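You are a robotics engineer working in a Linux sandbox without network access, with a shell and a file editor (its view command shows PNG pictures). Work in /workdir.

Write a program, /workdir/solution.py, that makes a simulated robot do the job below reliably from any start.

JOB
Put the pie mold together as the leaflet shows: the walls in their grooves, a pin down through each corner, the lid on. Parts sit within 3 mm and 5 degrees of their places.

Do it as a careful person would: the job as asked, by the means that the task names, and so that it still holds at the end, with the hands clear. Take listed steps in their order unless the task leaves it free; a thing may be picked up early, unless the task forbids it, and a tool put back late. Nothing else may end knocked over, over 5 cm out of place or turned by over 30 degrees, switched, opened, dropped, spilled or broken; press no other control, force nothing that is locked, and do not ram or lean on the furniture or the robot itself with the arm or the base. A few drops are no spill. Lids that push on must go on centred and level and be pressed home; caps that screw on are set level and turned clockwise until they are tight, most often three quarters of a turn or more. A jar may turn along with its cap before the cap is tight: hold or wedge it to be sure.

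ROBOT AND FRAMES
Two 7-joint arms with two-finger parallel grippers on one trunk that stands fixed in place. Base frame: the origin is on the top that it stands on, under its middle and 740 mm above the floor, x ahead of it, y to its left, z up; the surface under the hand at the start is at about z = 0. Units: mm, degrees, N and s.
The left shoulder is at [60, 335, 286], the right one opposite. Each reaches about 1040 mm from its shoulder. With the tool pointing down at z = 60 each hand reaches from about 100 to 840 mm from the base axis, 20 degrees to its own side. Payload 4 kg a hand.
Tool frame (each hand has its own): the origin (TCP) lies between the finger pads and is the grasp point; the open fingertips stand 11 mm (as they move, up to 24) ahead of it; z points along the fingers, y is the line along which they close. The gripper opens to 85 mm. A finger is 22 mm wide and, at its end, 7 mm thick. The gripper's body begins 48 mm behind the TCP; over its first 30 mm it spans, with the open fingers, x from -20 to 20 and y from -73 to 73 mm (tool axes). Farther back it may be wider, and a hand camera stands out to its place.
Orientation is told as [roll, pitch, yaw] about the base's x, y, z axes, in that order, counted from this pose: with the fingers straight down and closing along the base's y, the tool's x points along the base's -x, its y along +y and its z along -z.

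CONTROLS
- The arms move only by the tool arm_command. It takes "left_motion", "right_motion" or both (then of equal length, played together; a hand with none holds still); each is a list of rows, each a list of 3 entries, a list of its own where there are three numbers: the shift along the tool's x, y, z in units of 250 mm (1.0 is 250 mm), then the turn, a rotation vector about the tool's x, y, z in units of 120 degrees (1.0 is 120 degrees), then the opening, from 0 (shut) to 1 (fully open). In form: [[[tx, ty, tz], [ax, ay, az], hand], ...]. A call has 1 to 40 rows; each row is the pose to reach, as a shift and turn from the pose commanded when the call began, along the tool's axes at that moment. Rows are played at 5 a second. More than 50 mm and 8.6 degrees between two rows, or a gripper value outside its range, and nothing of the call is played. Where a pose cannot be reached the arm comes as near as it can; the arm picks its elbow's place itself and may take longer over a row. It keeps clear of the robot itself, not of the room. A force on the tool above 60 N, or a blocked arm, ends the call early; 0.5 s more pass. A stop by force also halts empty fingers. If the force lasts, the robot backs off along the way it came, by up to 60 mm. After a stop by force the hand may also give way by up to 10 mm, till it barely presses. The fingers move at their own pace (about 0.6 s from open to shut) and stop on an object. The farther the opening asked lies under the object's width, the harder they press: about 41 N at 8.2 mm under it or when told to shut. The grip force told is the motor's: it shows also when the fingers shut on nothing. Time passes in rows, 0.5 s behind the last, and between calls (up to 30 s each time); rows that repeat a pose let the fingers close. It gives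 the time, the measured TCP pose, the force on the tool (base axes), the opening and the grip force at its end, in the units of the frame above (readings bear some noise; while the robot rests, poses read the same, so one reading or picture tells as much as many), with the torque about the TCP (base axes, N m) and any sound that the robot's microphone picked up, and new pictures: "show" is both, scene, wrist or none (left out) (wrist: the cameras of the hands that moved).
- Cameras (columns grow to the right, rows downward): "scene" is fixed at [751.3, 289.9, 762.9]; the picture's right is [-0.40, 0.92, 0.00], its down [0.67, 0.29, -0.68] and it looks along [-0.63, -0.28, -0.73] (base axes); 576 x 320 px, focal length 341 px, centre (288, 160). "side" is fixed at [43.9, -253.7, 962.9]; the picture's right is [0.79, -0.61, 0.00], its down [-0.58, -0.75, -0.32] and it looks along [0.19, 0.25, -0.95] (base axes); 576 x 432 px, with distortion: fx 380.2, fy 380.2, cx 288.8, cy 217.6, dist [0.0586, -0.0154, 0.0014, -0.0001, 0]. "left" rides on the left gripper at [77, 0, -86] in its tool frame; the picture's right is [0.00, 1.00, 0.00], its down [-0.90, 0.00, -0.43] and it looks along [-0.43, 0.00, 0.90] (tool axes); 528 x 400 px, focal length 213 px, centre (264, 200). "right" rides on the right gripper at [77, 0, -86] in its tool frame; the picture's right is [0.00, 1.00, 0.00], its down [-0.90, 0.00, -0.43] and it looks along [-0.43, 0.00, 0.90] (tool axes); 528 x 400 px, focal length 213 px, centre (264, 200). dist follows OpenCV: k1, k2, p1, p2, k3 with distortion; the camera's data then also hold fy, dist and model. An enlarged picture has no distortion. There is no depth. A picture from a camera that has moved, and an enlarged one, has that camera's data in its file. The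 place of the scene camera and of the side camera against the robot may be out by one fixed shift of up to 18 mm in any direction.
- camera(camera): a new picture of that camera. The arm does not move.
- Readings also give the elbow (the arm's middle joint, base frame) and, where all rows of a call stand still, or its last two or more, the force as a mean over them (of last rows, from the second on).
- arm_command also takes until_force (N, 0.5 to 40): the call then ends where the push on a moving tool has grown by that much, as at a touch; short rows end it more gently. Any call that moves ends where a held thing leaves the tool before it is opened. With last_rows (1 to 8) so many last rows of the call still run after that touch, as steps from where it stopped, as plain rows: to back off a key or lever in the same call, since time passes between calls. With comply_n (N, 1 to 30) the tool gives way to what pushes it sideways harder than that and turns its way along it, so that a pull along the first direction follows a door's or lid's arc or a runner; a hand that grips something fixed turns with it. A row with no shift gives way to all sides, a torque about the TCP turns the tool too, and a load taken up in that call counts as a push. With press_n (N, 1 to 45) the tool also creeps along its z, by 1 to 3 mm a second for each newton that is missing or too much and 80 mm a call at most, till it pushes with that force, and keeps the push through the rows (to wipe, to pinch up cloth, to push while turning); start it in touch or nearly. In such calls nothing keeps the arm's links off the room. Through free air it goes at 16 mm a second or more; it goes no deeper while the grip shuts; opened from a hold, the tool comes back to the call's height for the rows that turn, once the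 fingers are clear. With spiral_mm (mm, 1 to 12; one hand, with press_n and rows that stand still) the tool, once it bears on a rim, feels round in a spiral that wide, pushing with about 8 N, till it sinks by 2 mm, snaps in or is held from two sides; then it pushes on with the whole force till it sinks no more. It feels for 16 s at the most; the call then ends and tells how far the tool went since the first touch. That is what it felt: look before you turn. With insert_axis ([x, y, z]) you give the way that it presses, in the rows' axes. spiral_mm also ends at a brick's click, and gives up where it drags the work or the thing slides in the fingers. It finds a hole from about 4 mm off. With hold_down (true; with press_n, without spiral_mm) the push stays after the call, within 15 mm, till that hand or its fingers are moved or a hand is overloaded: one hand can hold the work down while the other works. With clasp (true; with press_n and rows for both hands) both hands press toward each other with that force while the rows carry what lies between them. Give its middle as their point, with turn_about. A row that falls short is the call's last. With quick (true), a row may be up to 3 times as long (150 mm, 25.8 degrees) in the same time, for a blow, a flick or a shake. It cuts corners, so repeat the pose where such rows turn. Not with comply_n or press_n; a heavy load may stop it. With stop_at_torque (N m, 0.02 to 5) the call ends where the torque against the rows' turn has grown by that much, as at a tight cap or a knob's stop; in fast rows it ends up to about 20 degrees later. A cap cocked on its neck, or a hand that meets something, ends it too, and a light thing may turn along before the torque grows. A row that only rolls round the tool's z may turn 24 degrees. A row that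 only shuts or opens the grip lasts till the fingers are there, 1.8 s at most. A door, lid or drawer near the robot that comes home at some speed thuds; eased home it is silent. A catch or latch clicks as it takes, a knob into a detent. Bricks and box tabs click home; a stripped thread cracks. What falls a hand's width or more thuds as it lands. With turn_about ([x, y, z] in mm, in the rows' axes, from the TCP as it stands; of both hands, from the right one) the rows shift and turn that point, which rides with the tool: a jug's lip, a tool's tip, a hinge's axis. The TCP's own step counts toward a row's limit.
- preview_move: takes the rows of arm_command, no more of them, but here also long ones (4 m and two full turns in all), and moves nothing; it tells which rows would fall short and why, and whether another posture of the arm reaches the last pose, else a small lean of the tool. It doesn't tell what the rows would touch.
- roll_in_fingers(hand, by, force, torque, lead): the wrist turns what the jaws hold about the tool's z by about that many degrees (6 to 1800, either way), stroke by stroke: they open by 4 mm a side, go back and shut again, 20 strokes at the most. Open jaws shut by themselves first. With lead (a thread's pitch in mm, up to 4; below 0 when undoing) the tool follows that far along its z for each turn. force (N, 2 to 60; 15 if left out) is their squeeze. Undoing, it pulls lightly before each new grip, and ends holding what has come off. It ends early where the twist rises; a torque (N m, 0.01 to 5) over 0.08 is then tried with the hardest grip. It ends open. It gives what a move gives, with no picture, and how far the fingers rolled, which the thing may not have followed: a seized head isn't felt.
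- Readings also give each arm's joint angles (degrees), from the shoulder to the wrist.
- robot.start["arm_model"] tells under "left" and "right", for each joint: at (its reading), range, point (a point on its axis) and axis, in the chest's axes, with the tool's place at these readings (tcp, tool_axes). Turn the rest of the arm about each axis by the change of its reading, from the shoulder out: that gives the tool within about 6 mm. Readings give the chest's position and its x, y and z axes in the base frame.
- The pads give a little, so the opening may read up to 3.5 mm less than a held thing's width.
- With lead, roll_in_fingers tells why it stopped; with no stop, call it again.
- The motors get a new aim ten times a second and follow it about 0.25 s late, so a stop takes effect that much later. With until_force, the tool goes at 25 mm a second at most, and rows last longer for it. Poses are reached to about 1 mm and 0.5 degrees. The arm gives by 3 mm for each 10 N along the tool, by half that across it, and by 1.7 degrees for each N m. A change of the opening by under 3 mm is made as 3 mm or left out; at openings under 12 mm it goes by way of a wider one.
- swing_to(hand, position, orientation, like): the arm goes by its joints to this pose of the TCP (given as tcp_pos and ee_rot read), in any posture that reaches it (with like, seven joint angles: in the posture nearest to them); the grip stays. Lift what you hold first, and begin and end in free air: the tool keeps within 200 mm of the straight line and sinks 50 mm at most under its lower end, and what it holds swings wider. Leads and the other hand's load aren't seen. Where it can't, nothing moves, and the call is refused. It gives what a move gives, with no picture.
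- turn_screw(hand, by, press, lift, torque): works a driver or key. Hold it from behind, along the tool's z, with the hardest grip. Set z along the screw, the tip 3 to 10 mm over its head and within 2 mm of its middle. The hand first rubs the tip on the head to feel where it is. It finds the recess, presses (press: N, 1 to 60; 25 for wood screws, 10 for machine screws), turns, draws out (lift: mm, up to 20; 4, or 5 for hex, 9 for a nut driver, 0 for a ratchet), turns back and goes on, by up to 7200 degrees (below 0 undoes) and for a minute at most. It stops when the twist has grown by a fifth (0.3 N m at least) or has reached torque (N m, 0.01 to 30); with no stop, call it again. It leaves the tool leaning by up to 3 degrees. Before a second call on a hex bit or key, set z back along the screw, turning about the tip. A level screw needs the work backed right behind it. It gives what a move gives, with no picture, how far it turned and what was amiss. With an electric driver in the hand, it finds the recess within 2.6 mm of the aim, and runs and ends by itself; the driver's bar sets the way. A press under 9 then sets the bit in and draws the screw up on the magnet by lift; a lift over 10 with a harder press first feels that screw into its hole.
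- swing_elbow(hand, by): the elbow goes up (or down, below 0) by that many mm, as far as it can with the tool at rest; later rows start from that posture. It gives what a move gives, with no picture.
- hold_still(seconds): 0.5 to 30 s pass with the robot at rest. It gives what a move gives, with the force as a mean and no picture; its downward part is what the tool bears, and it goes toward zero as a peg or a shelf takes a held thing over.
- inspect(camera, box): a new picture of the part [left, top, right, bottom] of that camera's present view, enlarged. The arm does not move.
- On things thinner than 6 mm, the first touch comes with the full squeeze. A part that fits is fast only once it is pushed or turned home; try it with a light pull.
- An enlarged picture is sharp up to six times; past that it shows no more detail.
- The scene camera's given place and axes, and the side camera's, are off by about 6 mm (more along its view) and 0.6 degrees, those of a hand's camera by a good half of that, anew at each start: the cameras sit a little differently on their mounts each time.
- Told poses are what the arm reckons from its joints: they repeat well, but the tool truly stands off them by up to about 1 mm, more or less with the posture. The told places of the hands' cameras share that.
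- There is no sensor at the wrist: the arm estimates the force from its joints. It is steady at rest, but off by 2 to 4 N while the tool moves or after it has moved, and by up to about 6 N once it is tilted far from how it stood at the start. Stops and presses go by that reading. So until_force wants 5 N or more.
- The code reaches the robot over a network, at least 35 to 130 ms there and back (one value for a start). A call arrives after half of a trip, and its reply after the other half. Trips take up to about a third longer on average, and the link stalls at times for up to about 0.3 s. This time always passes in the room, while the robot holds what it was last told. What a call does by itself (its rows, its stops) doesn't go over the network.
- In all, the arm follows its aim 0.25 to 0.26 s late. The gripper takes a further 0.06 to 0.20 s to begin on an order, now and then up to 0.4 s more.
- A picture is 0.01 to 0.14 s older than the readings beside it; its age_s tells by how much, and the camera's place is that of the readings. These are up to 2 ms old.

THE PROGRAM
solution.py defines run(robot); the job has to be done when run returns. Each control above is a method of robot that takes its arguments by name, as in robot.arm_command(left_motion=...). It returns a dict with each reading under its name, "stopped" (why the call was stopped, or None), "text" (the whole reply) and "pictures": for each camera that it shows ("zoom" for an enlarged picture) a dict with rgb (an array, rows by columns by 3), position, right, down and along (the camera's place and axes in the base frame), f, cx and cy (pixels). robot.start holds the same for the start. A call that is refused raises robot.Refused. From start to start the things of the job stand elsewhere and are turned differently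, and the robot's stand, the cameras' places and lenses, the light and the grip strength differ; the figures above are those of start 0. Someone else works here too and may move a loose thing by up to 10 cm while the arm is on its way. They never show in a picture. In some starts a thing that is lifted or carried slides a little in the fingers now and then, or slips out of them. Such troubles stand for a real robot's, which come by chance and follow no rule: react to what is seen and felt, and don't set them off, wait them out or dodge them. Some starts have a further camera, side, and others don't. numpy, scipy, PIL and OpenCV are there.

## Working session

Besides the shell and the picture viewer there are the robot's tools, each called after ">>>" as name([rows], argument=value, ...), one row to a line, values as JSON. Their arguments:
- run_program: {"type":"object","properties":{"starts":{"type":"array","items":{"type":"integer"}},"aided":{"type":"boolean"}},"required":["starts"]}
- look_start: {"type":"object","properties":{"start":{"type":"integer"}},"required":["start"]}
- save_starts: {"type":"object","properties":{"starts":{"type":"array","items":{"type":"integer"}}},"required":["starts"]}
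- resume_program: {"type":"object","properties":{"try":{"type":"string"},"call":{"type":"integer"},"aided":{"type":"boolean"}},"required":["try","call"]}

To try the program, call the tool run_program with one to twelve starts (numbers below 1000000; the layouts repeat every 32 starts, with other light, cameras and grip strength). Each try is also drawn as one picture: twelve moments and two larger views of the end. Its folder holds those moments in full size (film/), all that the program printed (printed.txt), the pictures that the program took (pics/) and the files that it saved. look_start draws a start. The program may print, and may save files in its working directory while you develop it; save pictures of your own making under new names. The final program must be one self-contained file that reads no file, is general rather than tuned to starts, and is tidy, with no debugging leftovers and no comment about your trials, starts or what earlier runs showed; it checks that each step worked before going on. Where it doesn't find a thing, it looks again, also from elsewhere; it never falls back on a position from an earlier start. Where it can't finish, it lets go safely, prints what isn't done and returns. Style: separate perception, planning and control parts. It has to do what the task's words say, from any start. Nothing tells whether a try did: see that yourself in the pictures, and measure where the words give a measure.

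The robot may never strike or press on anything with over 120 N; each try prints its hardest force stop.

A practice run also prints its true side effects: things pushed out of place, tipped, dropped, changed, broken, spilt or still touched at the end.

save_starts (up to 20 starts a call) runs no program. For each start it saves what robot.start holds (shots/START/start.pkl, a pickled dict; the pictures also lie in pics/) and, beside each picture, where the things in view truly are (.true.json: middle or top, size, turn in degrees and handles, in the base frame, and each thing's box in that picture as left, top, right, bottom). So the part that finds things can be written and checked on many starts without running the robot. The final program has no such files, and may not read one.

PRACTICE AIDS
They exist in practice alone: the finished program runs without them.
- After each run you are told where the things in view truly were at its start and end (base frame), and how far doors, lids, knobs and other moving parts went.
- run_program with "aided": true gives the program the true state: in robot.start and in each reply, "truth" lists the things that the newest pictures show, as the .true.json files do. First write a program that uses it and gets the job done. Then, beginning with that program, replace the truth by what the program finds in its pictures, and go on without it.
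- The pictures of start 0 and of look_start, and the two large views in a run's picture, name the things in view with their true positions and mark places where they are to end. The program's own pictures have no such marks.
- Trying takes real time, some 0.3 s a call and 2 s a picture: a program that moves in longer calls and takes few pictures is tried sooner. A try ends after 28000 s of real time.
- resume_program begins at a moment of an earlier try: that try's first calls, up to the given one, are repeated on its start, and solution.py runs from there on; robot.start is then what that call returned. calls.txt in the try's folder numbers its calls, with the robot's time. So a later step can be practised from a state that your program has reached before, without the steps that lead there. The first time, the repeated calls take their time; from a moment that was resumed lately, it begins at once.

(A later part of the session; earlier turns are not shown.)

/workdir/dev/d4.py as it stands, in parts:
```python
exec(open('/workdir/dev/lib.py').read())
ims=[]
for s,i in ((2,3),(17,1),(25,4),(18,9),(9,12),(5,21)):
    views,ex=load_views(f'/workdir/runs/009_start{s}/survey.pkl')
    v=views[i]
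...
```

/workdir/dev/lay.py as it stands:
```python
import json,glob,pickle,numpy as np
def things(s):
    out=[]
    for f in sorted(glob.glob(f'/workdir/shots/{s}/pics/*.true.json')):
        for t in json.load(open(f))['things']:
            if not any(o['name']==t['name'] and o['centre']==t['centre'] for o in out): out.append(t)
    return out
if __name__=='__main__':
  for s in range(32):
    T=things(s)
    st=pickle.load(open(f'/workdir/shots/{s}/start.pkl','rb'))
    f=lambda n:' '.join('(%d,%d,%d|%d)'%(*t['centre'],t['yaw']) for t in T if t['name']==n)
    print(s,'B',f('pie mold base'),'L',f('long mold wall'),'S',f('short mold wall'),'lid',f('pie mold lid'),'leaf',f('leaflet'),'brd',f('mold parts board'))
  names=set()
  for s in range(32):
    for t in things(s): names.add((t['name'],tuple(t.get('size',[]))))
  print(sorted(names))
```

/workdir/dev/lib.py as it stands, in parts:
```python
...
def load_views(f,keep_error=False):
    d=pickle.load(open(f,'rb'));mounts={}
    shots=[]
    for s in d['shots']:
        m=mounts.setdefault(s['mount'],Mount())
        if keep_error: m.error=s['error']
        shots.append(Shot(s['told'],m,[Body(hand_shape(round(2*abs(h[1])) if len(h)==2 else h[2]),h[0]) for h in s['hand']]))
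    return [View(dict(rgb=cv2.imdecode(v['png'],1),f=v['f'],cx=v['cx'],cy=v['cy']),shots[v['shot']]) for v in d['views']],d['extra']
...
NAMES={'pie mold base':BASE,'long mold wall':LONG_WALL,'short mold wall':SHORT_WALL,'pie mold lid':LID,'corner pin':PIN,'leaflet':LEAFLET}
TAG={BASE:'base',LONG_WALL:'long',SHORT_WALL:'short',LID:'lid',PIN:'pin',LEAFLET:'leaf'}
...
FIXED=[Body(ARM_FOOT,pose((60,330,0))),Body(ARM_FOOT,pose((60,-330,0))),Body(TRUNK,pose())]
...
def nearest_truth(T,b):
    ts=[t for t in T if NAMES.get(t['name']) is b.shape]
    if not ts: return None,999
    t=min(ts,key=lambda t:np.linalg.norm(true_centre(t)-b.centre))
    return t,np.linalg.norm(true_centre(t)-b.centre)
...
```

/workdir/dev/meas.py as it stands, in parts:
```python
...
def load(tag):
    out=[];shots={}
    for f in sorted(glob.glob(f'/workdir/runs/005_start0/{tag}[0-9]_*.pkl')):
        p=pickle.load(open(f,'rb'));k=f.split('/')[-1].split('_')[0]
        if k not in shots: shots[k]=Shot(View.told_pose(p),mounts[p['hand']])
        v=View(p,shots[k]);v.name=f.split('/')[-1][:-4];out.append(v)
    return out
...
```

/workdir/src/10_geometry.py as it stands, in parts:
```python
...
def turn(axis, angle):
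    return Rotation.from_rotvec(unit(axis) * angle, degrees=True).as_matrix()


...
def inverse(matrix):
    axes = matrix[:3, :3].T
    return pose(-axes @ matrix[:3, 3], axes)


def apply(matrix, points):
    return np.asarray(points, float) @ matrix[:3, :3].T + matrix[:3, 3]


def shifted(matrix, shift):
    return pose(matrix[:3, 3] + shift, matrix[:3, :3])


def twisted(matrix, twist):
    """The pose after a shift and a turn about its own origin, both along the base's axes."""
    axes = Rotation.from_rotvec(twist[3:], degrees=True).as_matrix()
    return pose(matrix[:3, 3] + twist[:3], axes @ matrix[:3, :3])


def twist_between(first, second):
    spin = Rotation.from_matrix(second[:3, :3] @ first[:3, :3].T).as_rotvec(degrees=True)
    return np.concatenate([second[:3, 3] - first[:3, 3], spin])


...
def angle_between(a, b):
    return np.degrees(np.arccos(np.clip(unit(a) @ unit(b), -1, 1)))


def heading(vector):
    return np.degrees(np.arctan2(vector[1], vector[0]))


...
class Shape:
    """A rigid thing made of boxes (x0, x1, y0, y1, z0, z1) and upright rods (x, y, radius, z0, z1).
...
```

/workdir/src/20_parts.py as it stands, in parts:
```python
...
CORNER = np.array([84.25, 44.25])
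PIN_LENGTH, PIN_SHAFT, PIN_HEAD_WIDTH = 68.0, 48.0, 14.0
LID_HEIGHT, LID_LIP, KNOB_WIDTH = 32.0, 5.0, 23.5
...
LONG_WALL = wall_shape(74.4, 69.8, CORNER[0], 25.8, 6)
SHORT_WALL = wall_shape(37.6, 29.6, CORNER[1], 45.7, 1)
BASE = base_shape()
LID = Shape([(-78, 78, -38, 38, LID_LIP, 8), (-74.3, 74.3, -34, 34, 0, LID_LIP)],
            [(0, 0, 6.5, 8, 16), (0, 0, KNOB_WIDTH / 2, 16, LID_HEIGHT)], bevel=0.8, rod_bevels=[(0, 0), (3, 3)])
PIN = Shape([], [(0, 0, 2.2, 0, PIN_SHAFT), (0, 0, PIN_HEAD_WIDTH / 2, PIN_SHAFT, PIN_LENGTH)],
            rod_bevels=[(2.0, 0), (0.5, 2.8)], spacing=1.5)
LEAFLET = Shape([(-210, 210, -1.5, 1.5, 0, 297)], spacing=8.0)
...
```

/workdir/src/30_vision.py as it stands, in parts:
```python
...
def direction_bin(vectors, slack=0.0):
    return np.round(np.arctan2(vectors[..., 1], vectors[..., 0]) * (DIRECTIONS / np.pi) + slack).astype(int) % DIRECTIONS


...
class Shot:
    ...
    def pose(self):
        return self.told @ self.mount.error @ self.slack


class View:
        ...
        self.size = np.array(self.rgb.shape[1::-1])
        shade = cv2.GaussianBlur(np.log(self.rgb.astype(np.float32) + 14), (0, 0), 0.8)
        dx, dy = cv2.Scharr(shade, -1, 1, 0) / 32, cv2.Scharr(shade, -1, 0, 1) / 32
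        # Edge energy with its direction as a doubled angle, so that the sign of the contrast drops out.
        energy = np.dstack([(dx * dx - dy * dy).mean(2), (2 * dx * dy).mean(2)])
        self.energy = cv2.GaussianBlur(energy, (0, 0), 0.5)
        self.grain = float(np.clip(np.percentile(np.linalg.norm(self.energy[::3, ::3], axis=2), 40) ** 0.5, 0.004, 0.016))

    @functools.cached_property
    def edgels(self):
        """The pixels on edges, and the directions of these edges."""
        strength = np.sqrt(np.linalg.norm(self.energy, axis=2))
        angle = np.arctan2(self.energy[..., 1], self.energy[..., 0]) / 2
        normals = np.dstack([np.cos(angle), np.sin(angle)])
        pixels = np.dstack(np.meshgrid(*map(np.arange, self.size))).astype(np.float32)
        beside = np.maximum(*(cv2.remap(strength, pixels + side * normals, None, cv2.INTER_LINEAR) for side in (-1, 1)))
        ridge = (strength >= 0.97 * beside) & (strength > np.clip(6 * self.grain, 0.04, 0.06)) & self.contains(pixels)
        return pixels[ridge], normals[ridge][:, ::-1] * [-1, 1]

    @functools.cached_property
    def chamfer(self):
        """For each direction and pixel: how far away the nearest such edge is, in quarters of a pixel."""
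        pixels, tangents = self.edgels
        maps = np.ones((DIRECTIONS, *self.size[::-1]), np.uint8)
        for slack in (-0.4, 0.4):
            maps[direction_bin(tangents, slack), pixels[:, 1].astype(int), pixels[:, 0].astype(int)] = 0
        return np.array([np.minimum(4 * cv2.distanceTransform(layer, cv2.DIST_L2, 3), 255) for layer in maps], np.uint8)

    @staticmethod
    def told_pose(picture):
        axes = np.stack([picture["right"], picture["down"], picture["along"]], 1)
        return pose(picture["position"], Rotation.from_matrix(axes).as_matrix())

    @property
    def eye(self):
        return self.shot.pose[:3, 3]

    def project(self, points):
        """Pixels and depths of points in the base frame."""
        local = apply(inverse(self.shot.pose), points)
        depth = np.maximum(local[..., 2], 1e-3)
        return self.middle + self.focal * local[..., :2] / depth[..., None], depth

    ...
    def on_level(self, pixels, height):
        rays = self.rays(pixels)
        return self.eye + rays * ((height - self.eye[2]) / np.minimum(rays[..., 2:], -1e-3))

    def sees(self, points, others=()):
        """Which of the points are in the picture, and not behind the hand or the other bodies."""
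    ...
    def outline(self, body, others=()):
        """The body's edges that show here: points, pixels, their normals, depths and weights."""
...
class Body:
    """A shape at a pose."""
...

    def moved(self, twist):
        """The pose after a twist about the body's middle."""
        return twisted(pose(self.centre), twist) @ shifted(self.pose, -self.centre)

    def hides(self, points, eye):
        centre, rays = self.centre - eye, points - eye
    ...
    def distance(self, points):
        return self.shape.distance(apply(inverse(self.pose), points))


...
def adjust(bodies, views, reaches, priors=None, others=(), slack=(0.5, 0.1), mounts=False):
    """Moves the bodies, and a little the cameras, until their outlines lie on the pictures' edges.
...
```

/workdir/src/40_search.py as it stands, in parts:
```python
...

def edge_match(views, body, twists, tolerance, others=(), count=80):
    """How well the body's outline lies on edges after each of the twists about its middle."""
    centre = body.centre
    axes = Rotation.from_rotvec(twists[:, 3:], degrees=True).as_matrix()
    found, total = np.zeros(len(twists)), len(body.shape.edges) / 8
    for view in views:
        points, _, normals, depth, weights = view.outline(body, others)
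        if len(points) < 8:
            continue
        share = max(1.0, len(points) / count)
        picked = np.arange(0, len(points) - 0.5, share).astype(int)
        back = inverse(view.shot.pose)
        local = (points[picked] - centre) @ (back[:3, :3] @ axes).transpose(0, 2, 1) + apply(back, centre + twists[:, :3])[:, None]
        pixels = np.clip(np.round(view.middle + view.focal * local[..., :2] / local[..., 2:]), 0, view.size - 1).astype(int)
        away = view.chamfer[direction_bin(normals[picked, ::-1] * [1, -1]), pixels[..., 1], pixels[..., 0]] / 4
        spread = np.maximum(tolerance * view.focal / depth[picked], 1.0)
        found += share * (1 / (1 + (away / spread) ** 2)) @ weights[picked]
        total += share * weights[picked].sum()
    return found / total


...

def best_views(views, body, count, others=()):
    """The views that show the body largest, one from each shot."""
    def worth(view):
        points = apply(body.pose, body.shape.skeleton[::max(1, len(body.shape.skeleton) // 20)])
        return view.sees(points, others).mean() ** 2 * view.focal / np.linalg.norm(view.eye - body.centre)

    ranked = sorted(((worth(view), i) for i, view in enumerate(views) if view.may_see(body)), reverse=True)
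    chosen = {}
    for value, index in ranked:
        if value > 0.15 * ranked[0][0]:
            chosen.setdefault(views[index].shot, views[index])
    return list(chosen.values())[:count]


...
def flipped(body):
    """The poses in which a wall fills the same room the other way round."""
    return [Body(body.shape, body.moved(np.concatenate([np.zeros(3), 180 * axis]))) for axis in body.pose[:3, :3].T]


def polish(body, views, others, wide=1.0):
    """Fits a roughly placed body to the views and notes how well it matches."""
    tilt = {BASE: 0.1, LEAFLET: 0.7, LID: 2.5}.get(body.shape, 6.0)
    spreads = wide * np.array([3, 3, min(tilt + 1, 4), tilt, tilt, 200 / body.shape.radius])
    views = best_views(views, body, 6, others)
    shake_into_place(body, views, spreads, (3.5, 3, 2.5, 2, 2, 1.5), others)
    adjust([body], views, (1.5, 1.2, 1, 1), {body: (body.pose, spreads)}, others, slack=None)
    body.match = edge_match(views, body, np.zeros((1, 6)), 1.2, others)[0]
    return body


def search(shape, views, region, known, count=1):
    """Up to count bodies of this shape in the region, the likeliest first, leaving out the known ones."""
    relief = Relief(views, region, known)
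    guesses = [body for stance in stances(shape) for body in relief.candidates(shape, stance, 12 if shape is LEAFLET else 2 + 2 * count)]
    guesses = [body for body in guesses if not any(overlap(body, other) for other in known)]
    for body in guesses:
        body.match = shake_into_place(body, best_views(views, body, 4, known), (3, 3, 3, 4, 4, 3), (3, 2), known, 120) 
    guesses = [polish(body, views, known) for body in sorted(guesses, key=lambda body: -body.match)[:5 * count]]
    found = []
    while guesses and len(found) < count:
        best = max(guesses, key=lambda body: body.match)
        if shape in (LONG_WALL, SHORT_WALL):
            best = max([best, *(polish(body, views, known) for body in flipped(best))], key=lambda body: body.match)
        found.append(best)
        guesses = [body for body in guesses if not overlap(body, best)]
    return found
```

View /workdir/dev/m.png

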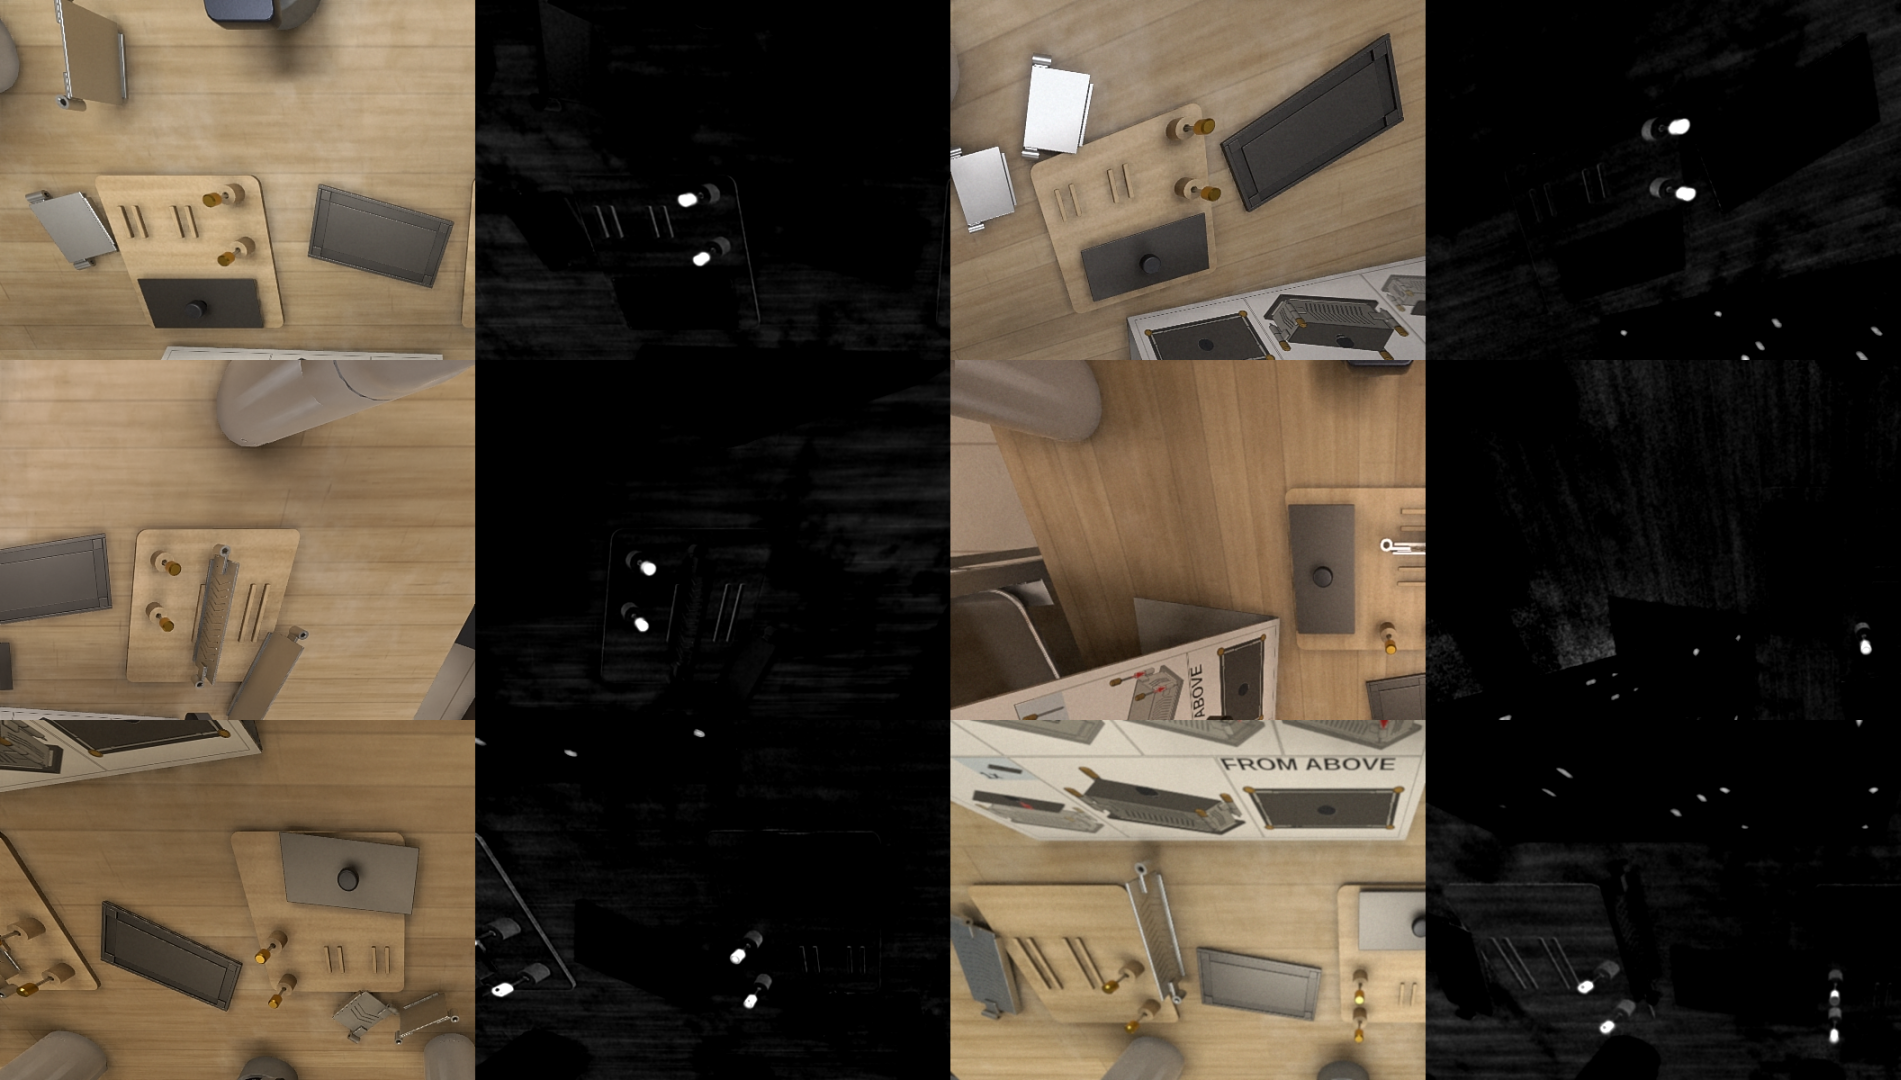

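```bash
cd /workdir; python - <<'E'
p='/workdir/src/40_search.py'
s=open(p).read()
a=s.index('def edge_match'); b=s.index('def best_views')
s=s[:a]+'''def edge_match(views, bodies, tolerance, others=(), pivot=np.zeros(3), twists=np.zeros((1, 6)), count=80):
    """How well the bodies' outlines lie on edges, after each of the twists about the pivot."""
    axes = Rotation.from_rotvec(twists[:, 3:], degrees=True).as_matrix()
    found, total = np.zeros(len(twists)), len(bodies[0].shape.edges) / 8
    for view, body in itertools.product(views, bodies):
        points, _, normals, depth, weights = view.outline(body, others)
        if len(points) < 8:
            continue
        share = max(1.0, len(points) / count)
        picked = np.arange(0, len(points) - 0.5, share).astype(int)
        back = inverse(view.shot.pose)
        local = (points[picked] - pivot) @ (back[:3, :3] @ axes).transpose(0, 2, 1) + apply(back, pivot + twists[:, :3])[:, None]
        pixels = np.clip(np.round(view.middle + view.focal * local[..., :2] / local[..., 2:]), 0, view.size - 1).astype(int)
        away = view.chamfer[direction_bin(normals[picked, ::-1] * [1, -1]), pixels[..., 1], pixels[..., 0]] / 4
        spread = np.maximum(tolerance * view.focal / depth[picked], 1.0)
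        found += share * (1 / (1 + (away / spread) ** 2)) @ weights[picked]
        total += share * weights[picked].sum()
    return found / total


def shake_into_place(bodies, views, spreads, tolerances, others=(), samples=200):
    """A random search that moves the bodies together and narrows down on the best match. Gives that match."""
    random = np.random.default_rng(0)
    spreads = np.asarray(spreads, float)
    cover, gone = np.diag(spreads ** 2), np.zeros(6)
    for tolerance in tolerances:
        pivot = np.mean([body.centre for body in bodies], 0)
        twists = random.multivariate_normal(np.zeros(6), cover, samples)
        twists[0] = 0
        match = edge_match(views, bodies, tolerance, others, pivot, twists)
        best = twists[np.argsort(0.002 * (((gone + twists) / spreads) ** 2).sum(1) - match)[:samples // 10]]
        step = np.average(best, 0, weights=1 / (1 + np.arange(len(best))))
        cover, gone = 0.3 * cover + 0.7 * np.cov(best.T) + 0.3 * np.outer(step, step), gone + step
        for body in bodies:
            body.pose = twisted_about(body.pose, step, pivot)
    return match.max()


def calibrate(bodies, views, others, spread=3.0):
    """Finds how the hands' cameras sit, and the bodies' places with it, from views of known bodies."""
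    for shot in dict.fromkeys(view.shot for view in views):
        own = [view for view in views if view.shot is shot]
        copies = [Body(body.shape, body.pose) for body in bodies]
        if edge_match(own, copies, 10, others)[0] > 0.3:
            shake_into_place(copies, own, spread * np.array([1, 1, 1, 0.05, 0.05, 0.12]), (4, 3, 2, 2, 1.5, 1), others, 300)
            seen_from = bodies[0].pose @ inverse(copies[0].pose) @ shot.pose
            shot.slack = inverse(shot.told @ shot.mount.error) @ seen_from
    priors = {body: (level(body.pose), (30, 30, 0.7, 0.1, 0.1, 30)) for body in bodies if body.shape is BASE}
    adjust(bodies, views, (1.2,) * 3 + (1.0,) * 5, priors, others, mounts=True)


'''+s[b:]
s=s.replace("Body(body.shape, body.moved(np.concatenate([np.zeros(3), 180 * axis])))","Body(body.shape, twisted_about(body.pose, np.concatenate([np.zeros(3), 180 * axis]), body.centre))")
s=s.replace("shake_into_place(body, views, spreads, (3.5","shake_into_place([body], views, spreads, (3.5")
s=s.replace("edge_match(views, body, np.zeros((1, 6)), 1.2, others)[0]","edge_match(views, [body], 1.2, others)[0]")
s=s.replace("shake_into_place(body, best_views(views, body, 4, known), (3, 3, 3, 4, 4, 3), (3, 2), known, 120) ","shake_into_place([body], best_views(views, body, 4, known), pose_spreads(shape), (3, 2), known, 120)")
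s=s.replace('''    tilt = {BASE: 0.1, LEAFLET: 0.7, LID: 2.5}.get(body.shape, 6.0)
    spreads = wide * np.array([3, 3, min(tilt + 1, 4), tilt, tilt, 200 / body.shape.radius])
''','''    spreads = wide * pose_spreads(body.shape)
''')
s=s.replace('''def polish(''','''def pose_spreads(shape):
    """How far a part may truly be from its first rough pose."""
    tilt = {BASE: 0.1, LEAFLET: 0.7, LID: 2.5}.get(shape, 6.0)
    return np.array([3, 3, min(tilt + 1, 4), tilt, tilt, 200 / shape.radius])


def polish(''')
s+='''

def brass_heads(views, region, known):
    """The middles of the pins' heads that at least two shots agree on, with their votes."""
    screens = [body for body in known if body.shape.radius > 150]
    points = []
    for view in views:
        _, _, stats, middles = cv2.connectedComponentsWithStats(view.brass.astype(np.uint8))
        for area, middle in zip(stats[1:, cv2.CC_STAT_AREA], middles[1:]):
            line = np.array([view.on_level(middle, height) for height in range(4, 120, 2)])
            size = area * (view.project(line[0])[1] / view.focal) ** 2
            if 50 < size < 1200 and view.sees(line[:1], screens)[0]:
                points.append(line)
    points = np.concatenate(points or [np.zeros((0, 3))])
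    points = points[((points[:, :2] > region[0]) & (points[:, :2] < region[1])).all(1)]
    votes, voters = {}, {}
    for view in views:
        pixels, depth = view.project(points)
        seen = view.sees(points, screens)
        x, y = np.clip(pixels.round(), 0, view.size - 1).astype(int).T
        inside = cv2.distanceTransform(view.brass.astype(np.uint8), cv2.DIST_L2, 3)[y, x] * depth / view.focal
        votes[view.shot] = np.maximum(votes.get(view.shot, 0), seen * np.sqrt(np.minimum(inside / 6, 1)))
        voters[view.shot] = np.maximum(voters.get(view.shot, 0), seen)
    support = sum(votes.values()) / (sum(voters.values()) + 1.0) * (sum(vote > 0 for vote in votes.values()) >= 2)
    heads = []
    while len(points) and support.max() > 0.35:
        best = support.argmax()
        near = np.linalg.norm(points - points[best], axis=1) < 28
        heads.append((points[near & (support > 0.9 * support[best])].mean(0), support[best]))
        support[near] = 0
    return heads


def search_pins(views, region, known):
    """All pins in the region, standing or lying, the likeliest first."""
    pins = []
    for head, support in brass_heads(views, region, known):
        stands = [np.eye(3)] if head[2] > 40 else [turn(Z, yaw) @ turn(Y, 85) for yaw in range(0, 360, 10)]
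        guesses = [Body(PIN, pose(head - PIN_HEAD_MIDDLE * axes[:, 2], axes)) for axes in stands]
        near = best_views(views, guesses[0], 6, known)
        pin = polish(max(guesses, key=lambda guess: edge_match(near, [guess], 2.5, known)[0]), views, known, 0.5)
        pin.match = support
        pins.append(pin)
    return pins
'''
open(p,'w').write(s)
p='/workdir/src/30_vision.py'
s=open(p).read()
s=s.replace('''    def moved(self, twist):
        """The pose after a twist about the body's middle."""
        return twisted(pose(self.centre), twist) @ shifted(self.pose, -self.centre)

''','')
s=s.replace('''    @staticmethod
    def told_pose''','''    @functools.cached_property
    def brass(self):
        """The pixels that are far yellower than the wood."""
        shade = np.log(cv2.GaussianBlur(self.rgb.astype(np.float32), (0, 0), 0.8) + 14)
        yellow = (shade[..., 0] + shade[..., 1]) / 2 - shade[..., 2]
        mask = (yellow > max(np.percentile(yellow, 65), 0.25) + 0.33) & (shade[..., 0] - shade[..., 1] < 0.6 * yellow)
        return cv2.morphologyEx(mask.astype(np.uint8), cv2.MORPH_CLOSE, np.ones((3, 3))) > 0

    @staticmethod
    def told_pose''')
open(p,'w').write(s)
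p='/workdir/src/10_geometry.py'
s=open(p).read()
s=s.replace('''def twist_between''','''def twisted_about(matrix, twist, pivot):
    return twisted(pose(pivot), twist) @ shifted(matrix, -pivot)


def level(matrix):
    """The pose set flat on the table."""
    return pose(matrix[:3, 3] * [1, 1, 0], turn(Z, heading(matrix[:3, 0])))


def twist_between''')
open(p,'w').write(s)
p='/workdir/src/20_parts.py'
s=open(p).read()
s=s.replace("PIN_LENGTH, PIN_SHAFT, PIN_HEAD_WIDTH = 68.0, 48.0, 14.0","PIN_LENGTH, PIN_SHAFT, PIN_HEAD_MIDDLE, PIN_HEAD_WIDTH = 68.0, 48.0, 58.0, 14.0")
open(p,'w').write(s)
E
cat > dev/d3.py <<'E'
exec(open('/workdir/dev/lib.py').read())
REG=np.array([(-30,-520),(870,620)])
def rep(b,T):
    t,d=nearest_truth(T,b)
    if d>40: return '%s %.2f FALSE %s'%(TAG[b.shape],b.match,np.round(b.centre))
    dy=(heading(b.pose[:3,0])-t['yaw'])%360-180
    if b.shape in(BASE,LID,LEAFLET): dy=(dy+90)%180-90
    if b.shape is PIN: return 'pin %.2f %s t=%.0f'%(b.match,np.round(b.centre-t['centre']),angle_between(b.pose[:3,2],Z))
    return '%s %.2f d=%.0f dy=%.0f t=%.0f/%d'%(TAG[b.shape],b.match,d,dy,angle_between(b.pose[:3,2],Z),t['tilt'])
for s in sys.argv[1:]:
    views,ex=load_views(f'/workdir/runs/009_start{s}/survey.pkl');T=ex['truth']
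    t0=time.time();known=list(FIXED);out=[]
    for sh in (LEAFLET,BASE,LID):
        f=search(sh,views,REG,known,1);known+=f
    base,lid=known[-2:]
    pins=search_pins(views,REG,known)
    calibrate([base,lid,*pins[:4]],views,known[:-2])
    print(s,'%.0fs'%(time.time()-t0),' | '.join(rep(b,T) for b in known[3:]),[twist_between(np.eye(4),m.error) for m in dict.fromkeys(v.shot.mount for v in views)])
    print('    ',' | '.join(rep(b,T) for b in pins))
    known+=pins[:4]
    for sh in (LONG_WALL,SHORT_WALL):
        f=search(sh,views,REG,known,3);known+=f[:2]
        print('    %.0fs'%(time.time()-t0),' | '.join(rep(b,T) for b in f))
E
(python dev/d3.py 2 3 5 7 9 12 > /tmp/a.txt 2>&1 &  python dev/d3.py 17 18 19 25 28 31 > /tmp/b.txt 2>&1; wait); cat /tmp/a.txt /tmp/b.txt
```

```text
2 10s leaf 0.49 d=18 dy=0 t=30/0 | base 0.40 d=1 dy=-0 t=0/0 | lid 0.56 d=3 dy=0 t=1/0 [array([-0.85, -2.2 ,  1.01, -0.19,  0.13,  0.01]), array([-4.41, -2.91, -3.64,  0.21,  0.09, -0.06])]
     pin 0.73 [-1. -0.  6.] t=4 | pin 0.73 [-1. -1. -0.] t=4 | pin 0.62 [-1.  1.  7.] t=2 | pin 0.56 [-1.  0.  7.] t=2
    20s long 0.46 d=1 dy=0 t=0/0 | long 0.46 d=3 dy=0 t=5/5 | long 0.29 FALSE [324. 329.  10.]
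    28s short 0.53 d=1 dy=-1 t=2/0 | short 0.52 d=1 dy=-0 t=79/80 | short 0.21 FALSE [402. 289.  41.]
3 11s leaf 0.64 d=3 dy=-0 t=33/0 | base 0.42 d=1 dy=0 t=0/0 | lid 0.44 d=2 dy=1 t=4/5 [array([-2.6 , -1.17, -3.31,  0.06,  0.18, -0.07]), array([ 7.7 ,  0.72, -3.11,  0.04, -0.37, -0.42])]
     pin 0.69 [ 1. -5.  2.] t=9 | pin 0.66 [-1. -1.  6.] t=5 | pin 0.64 [-1. -1.  6.] t=4 | pin 0.62 [-6.  0.  3.] t=10
    23s long 0.55 d=5 dy=1 t=3/0 | long 0.53 d=4 dy=0 t=0/0
    34s short 0.55 d=1 dy=1 t=1/0 | short 0.47 d=2 dy=0 t=1/0 | short 0.40 FALSE [401. 254.  33.]
5 13s leaf 0.54 d=2 dy=0 t=30/0 | base 0.46 d=1 dy=0 t=0/0 | lid 0.43 d=7 dy=0 t=2/0 [array([ 1.19,  1.18, -2.15,  0.44,  0.07, -0.13]), array([ 2.82, -1.72,  2.66, -0.37, -0.23, -0.02])]
     pin 0.73 [-1.  0. -0.] t=3 | pin 0.66 [2. 5. 2.] t=5 | pin 0.61 [5. 2. 4.] t=7 | pin 0.56 [-2. -0. -1.] t=2
    26s long 0.43 d=2 dy=-0 t=95/96 | long 0.40 d=1 dy=1 t=1/0 | long 0.28 FALSE [317. 384.   0.]
    37s short 0.36 d=5 dy=-0 t=3/0 | short 0.34 d=4 dy=-1 t=1/0 | short 0.33 FALSE [243. 400.   1.]
7 14s leaf 0.57 d=7 dy=-0 t=29/0 | base 0.49 d=1 dy=0 t=0/0 | lid 0.47 d=1 dy=0 t=1/0 [array([ 0.87, -2.34, -2.64,  0.14, -0.29,  0.1 ]), array([ 1.62,  0.28, -4.64, -0.23,  0.03, -0.23])]
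     pin 0.74 [-3. -1.  0.] t=6 | pin 0.73 [ 2.  3. -0.] t=5 | pin 0.62 [-0.  1. -0.] t=2 | pin 0.61 [-1. -1.  1.] t=5
    28s long 0.54 d=1 dy=-0 t=89/90 | long 0.52 d=1 dy=0 t=0/0 | long 0.30 FALSE [406. 271.  38.]
    39s short 0.53 d=1 dy=0 t=1/0 | short 0.48 d=1 dy=-0 t=8/8 | short 0.33 FALSE [294. 333.   2.]
9 13s leaf 0.56 d=4 dy=-1 t=31/0 | base 0.57 d=1 dy=-0 t=0/0 | lid 0.62 d=3 dy=0 t=0/0 [array([ 1.68,  0.76, -1.61, -0.03, -0.22, -0.19]), array([-0.61, -0.76, -6.94, -0.01, -0.14,  0.16])]
     pin 0.84 [-1. -1.  0.] t=4 | pin 0.82 [-0. -1.  1.] t=2 | pin 0.77 [ 0. -1.  0.] t=3 | pin 0.68 [ 0. -1. -1.] t=1
    26s long 0.60 d=3 dy=-0 t=90/90 | long 0.50 d=2 dy=-0 t=0/0 | long 0.30 FALSE [339. 418.  39.]
    38s short 0.50 d=3 dy=0 t=1/0 | short 0.47 d=2 dy=-0 t=101/101 | short 0.34 FALSE [369. 370.  -2.]
12 14s leaf 0.57 d=2 dy=-0 t=30/0 | base 0.51 d=1 dy=-0 t=0/0 | lid 0.54 d=2 dy=0 t=0/0 [array([ 0.13, -0.25, -2.68, -0.07,  0.35, -0.15]), array([-0.43, -0.58, -6.11,  0.03,  0.23, -0.01])]
     pin 0.78 [-1.  1.  0.] t=2 | pin 0.73 [-3.  2.  2.] t=6 | pin 0.72 [ 3. -2. -1.] t=9 | pin 0.67 [-1.  1.  1.] t=1
    27s long 0.45 d=7 dy=180 t=93/94 | long 0.44 d=2 dy=0 t=1/0
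    38s short 0.49 d=1 dy=1 t=1/0 | short 0.47 d=1 dy=0 t=0/0 | short 0.33 FALSE [293. 353.  -2.]
17 10s leaf 0.67 d=2 dy=-1 t=30/0 | base 0.58 d=1 dy=0 t=0/0 | lid 0.58 d=3 dy=0 t=0/0 [array([-1.16, -0.92,  4.34, -0.07,  0.22, -0.18]), array([ 1.17, -1.42,  1.28,  0.02, -0.44,  0.64])]
     pin 0.83 [-1. -2.  6.] t=5 | pin 0.80 [-5.  2.  1.] t=10 | pin 0.78 [-1.  0.  5.] t=3 | pin 0.74 [-0. -2. -0.] t=4
    20s long 0.48 d=1 dy=-0 t=1/0 | long 0.46 d=1 dy=-1 t=101/101 | long 0.34 FALSE [264. 243.  10.]
    28s short 0.51 d=2 dy=0 t=80/80 | short 0.48 d=2 dy=0 t=89/89 | short 0.40 FALSE [487.  56.  40.]
18 15s leaf 0.61 d=3 dy=-0 t=30/0 | base 0.54 d=2 dy=-1 t=0/0 | lid 0.50 d=2 dy=-0 t=0/0 [array([ 0.78,  4.01, -1.41,  0.16,  0.12,  0.19]), array([-1.78,  0.57, -1.65, -0.31,  0.06, -0.27])]
     pin 0.85 [ 7.  2. -2.] t=9 | pin 0.85 [ 5.  2. -1.] t=8 | pin 0.83 [-0.  2.  3.] t=4 | pin 0.73 [-0.  2.  5.] t=5 | pin 0.56 FALSE [ 10. 129.  86.] | pin 0.56 FALSE [-20. 152.  62.] | pin 0.55 FALSE [ -8. 148.  70.] | pin 0.54 FALSE [-27.  84.  97.] | pin 0.51 FALSE [ -2. 238.  76.] | pin 0.50 FALSE [-22. 306.  69.] | pin 0.50 FALSE [ -8. 295.  81.] | pin 0.49 FALSE [-20. 106.  58.] | pin 0.47 FALSE [ 3. 56. 96.] | pin 0.44 FALSE [-29. -66.  43.] | pin 0.40 FALSE [ 14. 282.  93.] | pin 0.37 FALSE [30. 88. 87.] | pin 0.36 FALSE [-25. 232.  59.] | pin 0.35 FALSE [ -21. -190.   77.]
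    27s long 0.46 d=2 dy=-0 t=8/0 | long 0.41 d=10 dy=180 t=0/0 | long 0.35 FALSE [ 433. -330.   36.]
    39s short 0.54 d=3 dy=-0 t=1/0 | short 0.44 d=2 dy=0 t=0/0 | short 0.34 FALSE [779.  33.   5.]
19 14s leaf 0.58 d=7 dy=-0 t=29/0 | base 0.49 d=1 dy=0 t=0/0 | lid 0.46 d=1 dy=-0 t=5/4 [array([ 3.91, -1.04, -1.43,  0.05,  0.08, -0.29]), array([-1.65,  3.46,  1.94,  0.18, -0.19,  0.22])]
     pin 0.71 [0. 1. 1.] t=1 | pin 0.65 [-3.  5.  1.] t=8 | pin 0.62 [-1. -1. -1.] t=4 | pin 0.61 [-2. -1. -2.] t=5 | pin 0.40 FALSE [118. 610.  22.] | pin 0.39 FALSE [131. 591.  37.]
    28s long 0.53 d=1 dy=0 t=0/0 | long 0.40 d=7 dy=179 t=96/96 | long 0.24 FALSE [371. 211.  10.]
    39s short 0.44 d=2 dy=-0 t=1/0 | short 0.44 d=2 dy=-0 t=77/80 | short 0.32 FALSE [293. 301.   2.]
25 13s leaf 0.73 d=4 dy=0 t=31/0 | base 0.58 d=1 dy=0 t=0/0 | lid 0.57 d=2 dy=-0 t=5/5 [array([-3.71,  2.2 , -2.98,  0.14,  0.33, -0.04]), array([-1.22,  0.65, -6.52, -0.21,  0.08,  0.26])]
     pin 0.83 [1. 4. 1.] t=7 | pin 0.82 [2. 4. 1.] t=8 | pin 0.82 [-1.  0. -0.] t=2 | pin 0.76 [-2. -1.  1.] t=5
    25s long 0.57 d=1 dy=-0 t=1/0 | long 0.47 d=1 dy=-0 t=0/0
    36s short 0.48 d=2 dy=-0 t=0/0 | short 0.44 d=2 dy=-0 t=15/15 | short 0.33 FALSE [294. 350.  13.]
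28 18s leaf 0.65 d=9 dy=0 t=30/0 | base 0.46 d=7 dy=-0 t=0/0 | lid 0.52 d=7 dy=-0 t=0/0 [array([ 0.33, -0.41, -4.81,  0.02, -0.22,  0.16]), array([ 1.18, -3.19, -5.66, -0.17, -0.08,  0.48])]
     pin 0.64 [ 3. -9. -2.] t=9 | pin 0.62 [-0. -7. -2.] t=5 | pin 0.60 [  7.   4. -13.] t=10 | pin 0.58 [  4.   1. -11.] t=4 | pin 0.54 [ -7.   1. -18.] t=90 | pin 0.48 [ -1.  10. -15.] t=88 | pin 0.43 FALSE [ 282. -128.    2.] | pin 0.42 [-1.  4. 37.] t=8 | pin 0.41 [-5.  3. 34.] t=9 | pin 0.39 FALSE [ 269. -118.   89.] | pin 0.38 [ -1. -14.  18.] t=12 | pin 0.38 [  1. -17.  25.] t=13 | pin 0.37 FALSE [224. 161.  88.] | pin 0.37 [ 10.  -3. -30.] t=81 | pin 0.37 FALSE [ 224. -169.    6.] | pin 0.37 FALSE [280. 160.  88.] | pin 0.36 [  2.   5. -29.] t=90
    32s long 0.40 d=6 dy=-180 t=3/0 | long 0.39 d=14 dy=-2 t=1/0 | long 0.30 FALSE [325. 294.   2.]
    44s short 0.49 d=7 dy=0 t=3/0 | short 0.44 d=6 dy=-1 t=80/83 | short 0.25 FALSE [ 189. -191.   39.]
31 15s leaf 0.56 d=4 dy=0 t=30/0 | base 0.47 d=1 dy=0 t=0/0 | lid 0.44 d=1 dy=-1 t=1/0 [array([ 5.04,  1.8 , -3.94, -0.28, -0.23,  0.19]), array([-1.17,  4.55, -0.93,  0.5 ,  0.04,  0.6 ])]
     pin 0.82 [-1. -0.  5.] t=4 | pin 0.75 [-1. -0.  4.] t=3 | pin 0.75 [-2.  1.  1.] t=2 | pin 0.73 [-2.  1.  3.] t=4
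    27s long 0.50 d=3 dy=0 t=2/0 | long 0.44 d=1 dy=0 t=0/0
    38s short 0.43 d=2 dy=0 t=69/72 | short 0.27 FALSE [ 227. -192.    3.] | short 0.23 FALSE [408. 304.  40.]
```

```bash
cd /workdir; cat > dev/c1.py <<'E'
exec(open('/workdir/dev/lib.py').read())
sys.path.insert(0,'/workdir/dev')
from lay import things
for s in range(32):
    T=things(s)
    B=[t for t in T if t['name']=='pie mold base']
    if not B: print(s,'no base');continue
    B=B[0];P=pose(np.array(B['centre'])*[1,1,0],turn(Z,B['yaw']))
    mold=Body(Shape([(-91,91,-51,51,0,90)]),P)
    out=[]
    for t in T:
        sh=NAMES.get(t['name'])
        if sh in (LID,LONG_WALL,SHORT_WALL,PIN):
            R=turn(Z,t['yaw'])@turn(X,t['tilt'] if t['tilt']>45 else 0)
            b=Body(sh,pose(np.array(t['centre'])-R@sh.centre,R))
            d=mold.distance(apply(b.pose,sh.skeleton)).min()
            if d<15: out.append('%s %.0f (t%d z%s)'%(TAG[sh],d,t['tilt'],t['foot_top_z']))
    cs=apply(P,[[84,44,0],[84,-44,0],[-84,44,0],[-84,-44,0],[0,36,0],[0,-36,0]])
    print(s,out,'Ldist',np.round(np.linalg.norm(cs[:,:2]-[60,330],axis=1)),'R',np.round(np.linalg.norm(cs[:,:2]-[60,-330],axis=1)).min(),'n',sum(NAMES.get(t['name']) in(LID,LONG_WALL,SHORT_WALL,PIN) for t in T))
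st=pickle.load(open('/workdir/shots/0/start.pkl','rb'))
print(st['arm_model']['left']['range'],st['arm_model']['right']['range'])
E
python dev/c1.py
```

```text
0 [] Ldist [396. 337. 309. 228. 339. 281.] R 376.0 n 9
1 [] Ldist [325. 304. 180. 138. 245. 222.] R 388.0 n 9
2 [] Ldist [401. 338. 320. 237. 346. 286.] R 383.0 n 9
3 ['lid -14 (t5 z[-1.0, 45.0])'] Ldist [417. 371. 299. 231. 347. 302.] R 364.0 n 9
4 [] Ldist [397. 329. 331. 245. 349. 285.] R 384.0 n 9
5 ['long 9 (t0 z[0.0, 66.0])'] Ldist [346. 296. 245. 167. 281. 230.] R 387.0 n 9
6 [] Ldist [416. 361. 316. 239. 353. 300.] R 361.0 n 9
7 ['long 2 (t0 z[0.0, 66.0])'] Ldist [395. 337. 302. 222. 335. 279.] R 359.0 n 9
8 [] Ldist [412. 403. 250. 235. 328. 319.] R 369.0 n 9
9 [] Ldist [383. 313. 323. 236. 337. 271.] R 362.0 n 9
10 [] Ldist [406. 399. 243. 232. 322. 315.] R 373.0 n 9
11 [] Ldist [405. 366. 278. 217. 332. 292.] R 352.0 n 9
12 [] Ldist [394. 353. 271. 207. 323. 281.] R 371.0 n 9
13 [] Ldist [422. 391. 281. 232. 344. 313.] R 304.0 n 9
14 [] Ldist [336. 285. 239. 160. 273. 220.] R 389.0 n 9
15 [] Ldist [340. 306. 213. 151. 266. 229.] R 396.0 n 9
16 [] Ldist [401. 359. 278. 213. 329. 287.] R 347.0 n 9
17 [] Ldist [430. 402. 284. 241. 351. 323.] R 354.0 n 9
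18 ['long -4 (t0 z[0.0, 66.0])'] Ldist [479. 411. 594. 541. 527. 478.] R 479.0 n 9
19 [] Ldist [470. 431. 337. 281. 395. 358.] R 304.0 n 9
20 [] Ldist [394. 351. 273. 207. 322. 280.] R 376.0 n 9
21 [] Ldist [382. 347. 252. 193. 308. 271.] R 336.0 n 9
22 [] Ldist [420. 391. 277. 231. 342. 312.] R 367.0 n 9
23 [] Ldist [403. 361. 281. 216. 332. 289.] R 343.0 n 9
24 [] Ldist [458. 417. 330. 270. 385. 345.] R 307.0 n 9
25 [] Ldist [402. 366. 270. 213. 327. 290.] R 369.0 n 9
26 [] Ldist [330. 283. 225. 148. 263. 214.] R 401.0 n 9
27 [] Ldist [410. 381. 268. 221. 332. 302.] R 370.0 n 9
28 ['long 0 (t0 z[0.0, 66.0])'] Ldist [469. 431. 336. 280. 394. 357.] R 311.0 n 9
29 ['long 14 (t0 z[0.0, 66.0])'] Ldist [419. 370. 306. 236. 351. 304.] R 360.0 n 9
30 ['lid -10 (t0 z[7.0, 40.0])'] Ldist [321. 312. 162. 144. 238. 228.] R 391.0 n 9
31 [] Ldist [403. 360. 283. 217. 333. 289.] R 346.0 n 9
[[-175.0, 175.0], [-126.0, 126.0], [-175.0, 175.0], [2.0, 145.0], [-175.0, 175.0], [-117.0, 117.0], [-175.0, 175.0]] [[-175.0, 175.0], [-126.0, 126.0], [-175.0, 175.0], [2.0, 145.0], [-175.0, 175.0], [-117.0, 117.0], [-175.0, 175.0]]
```

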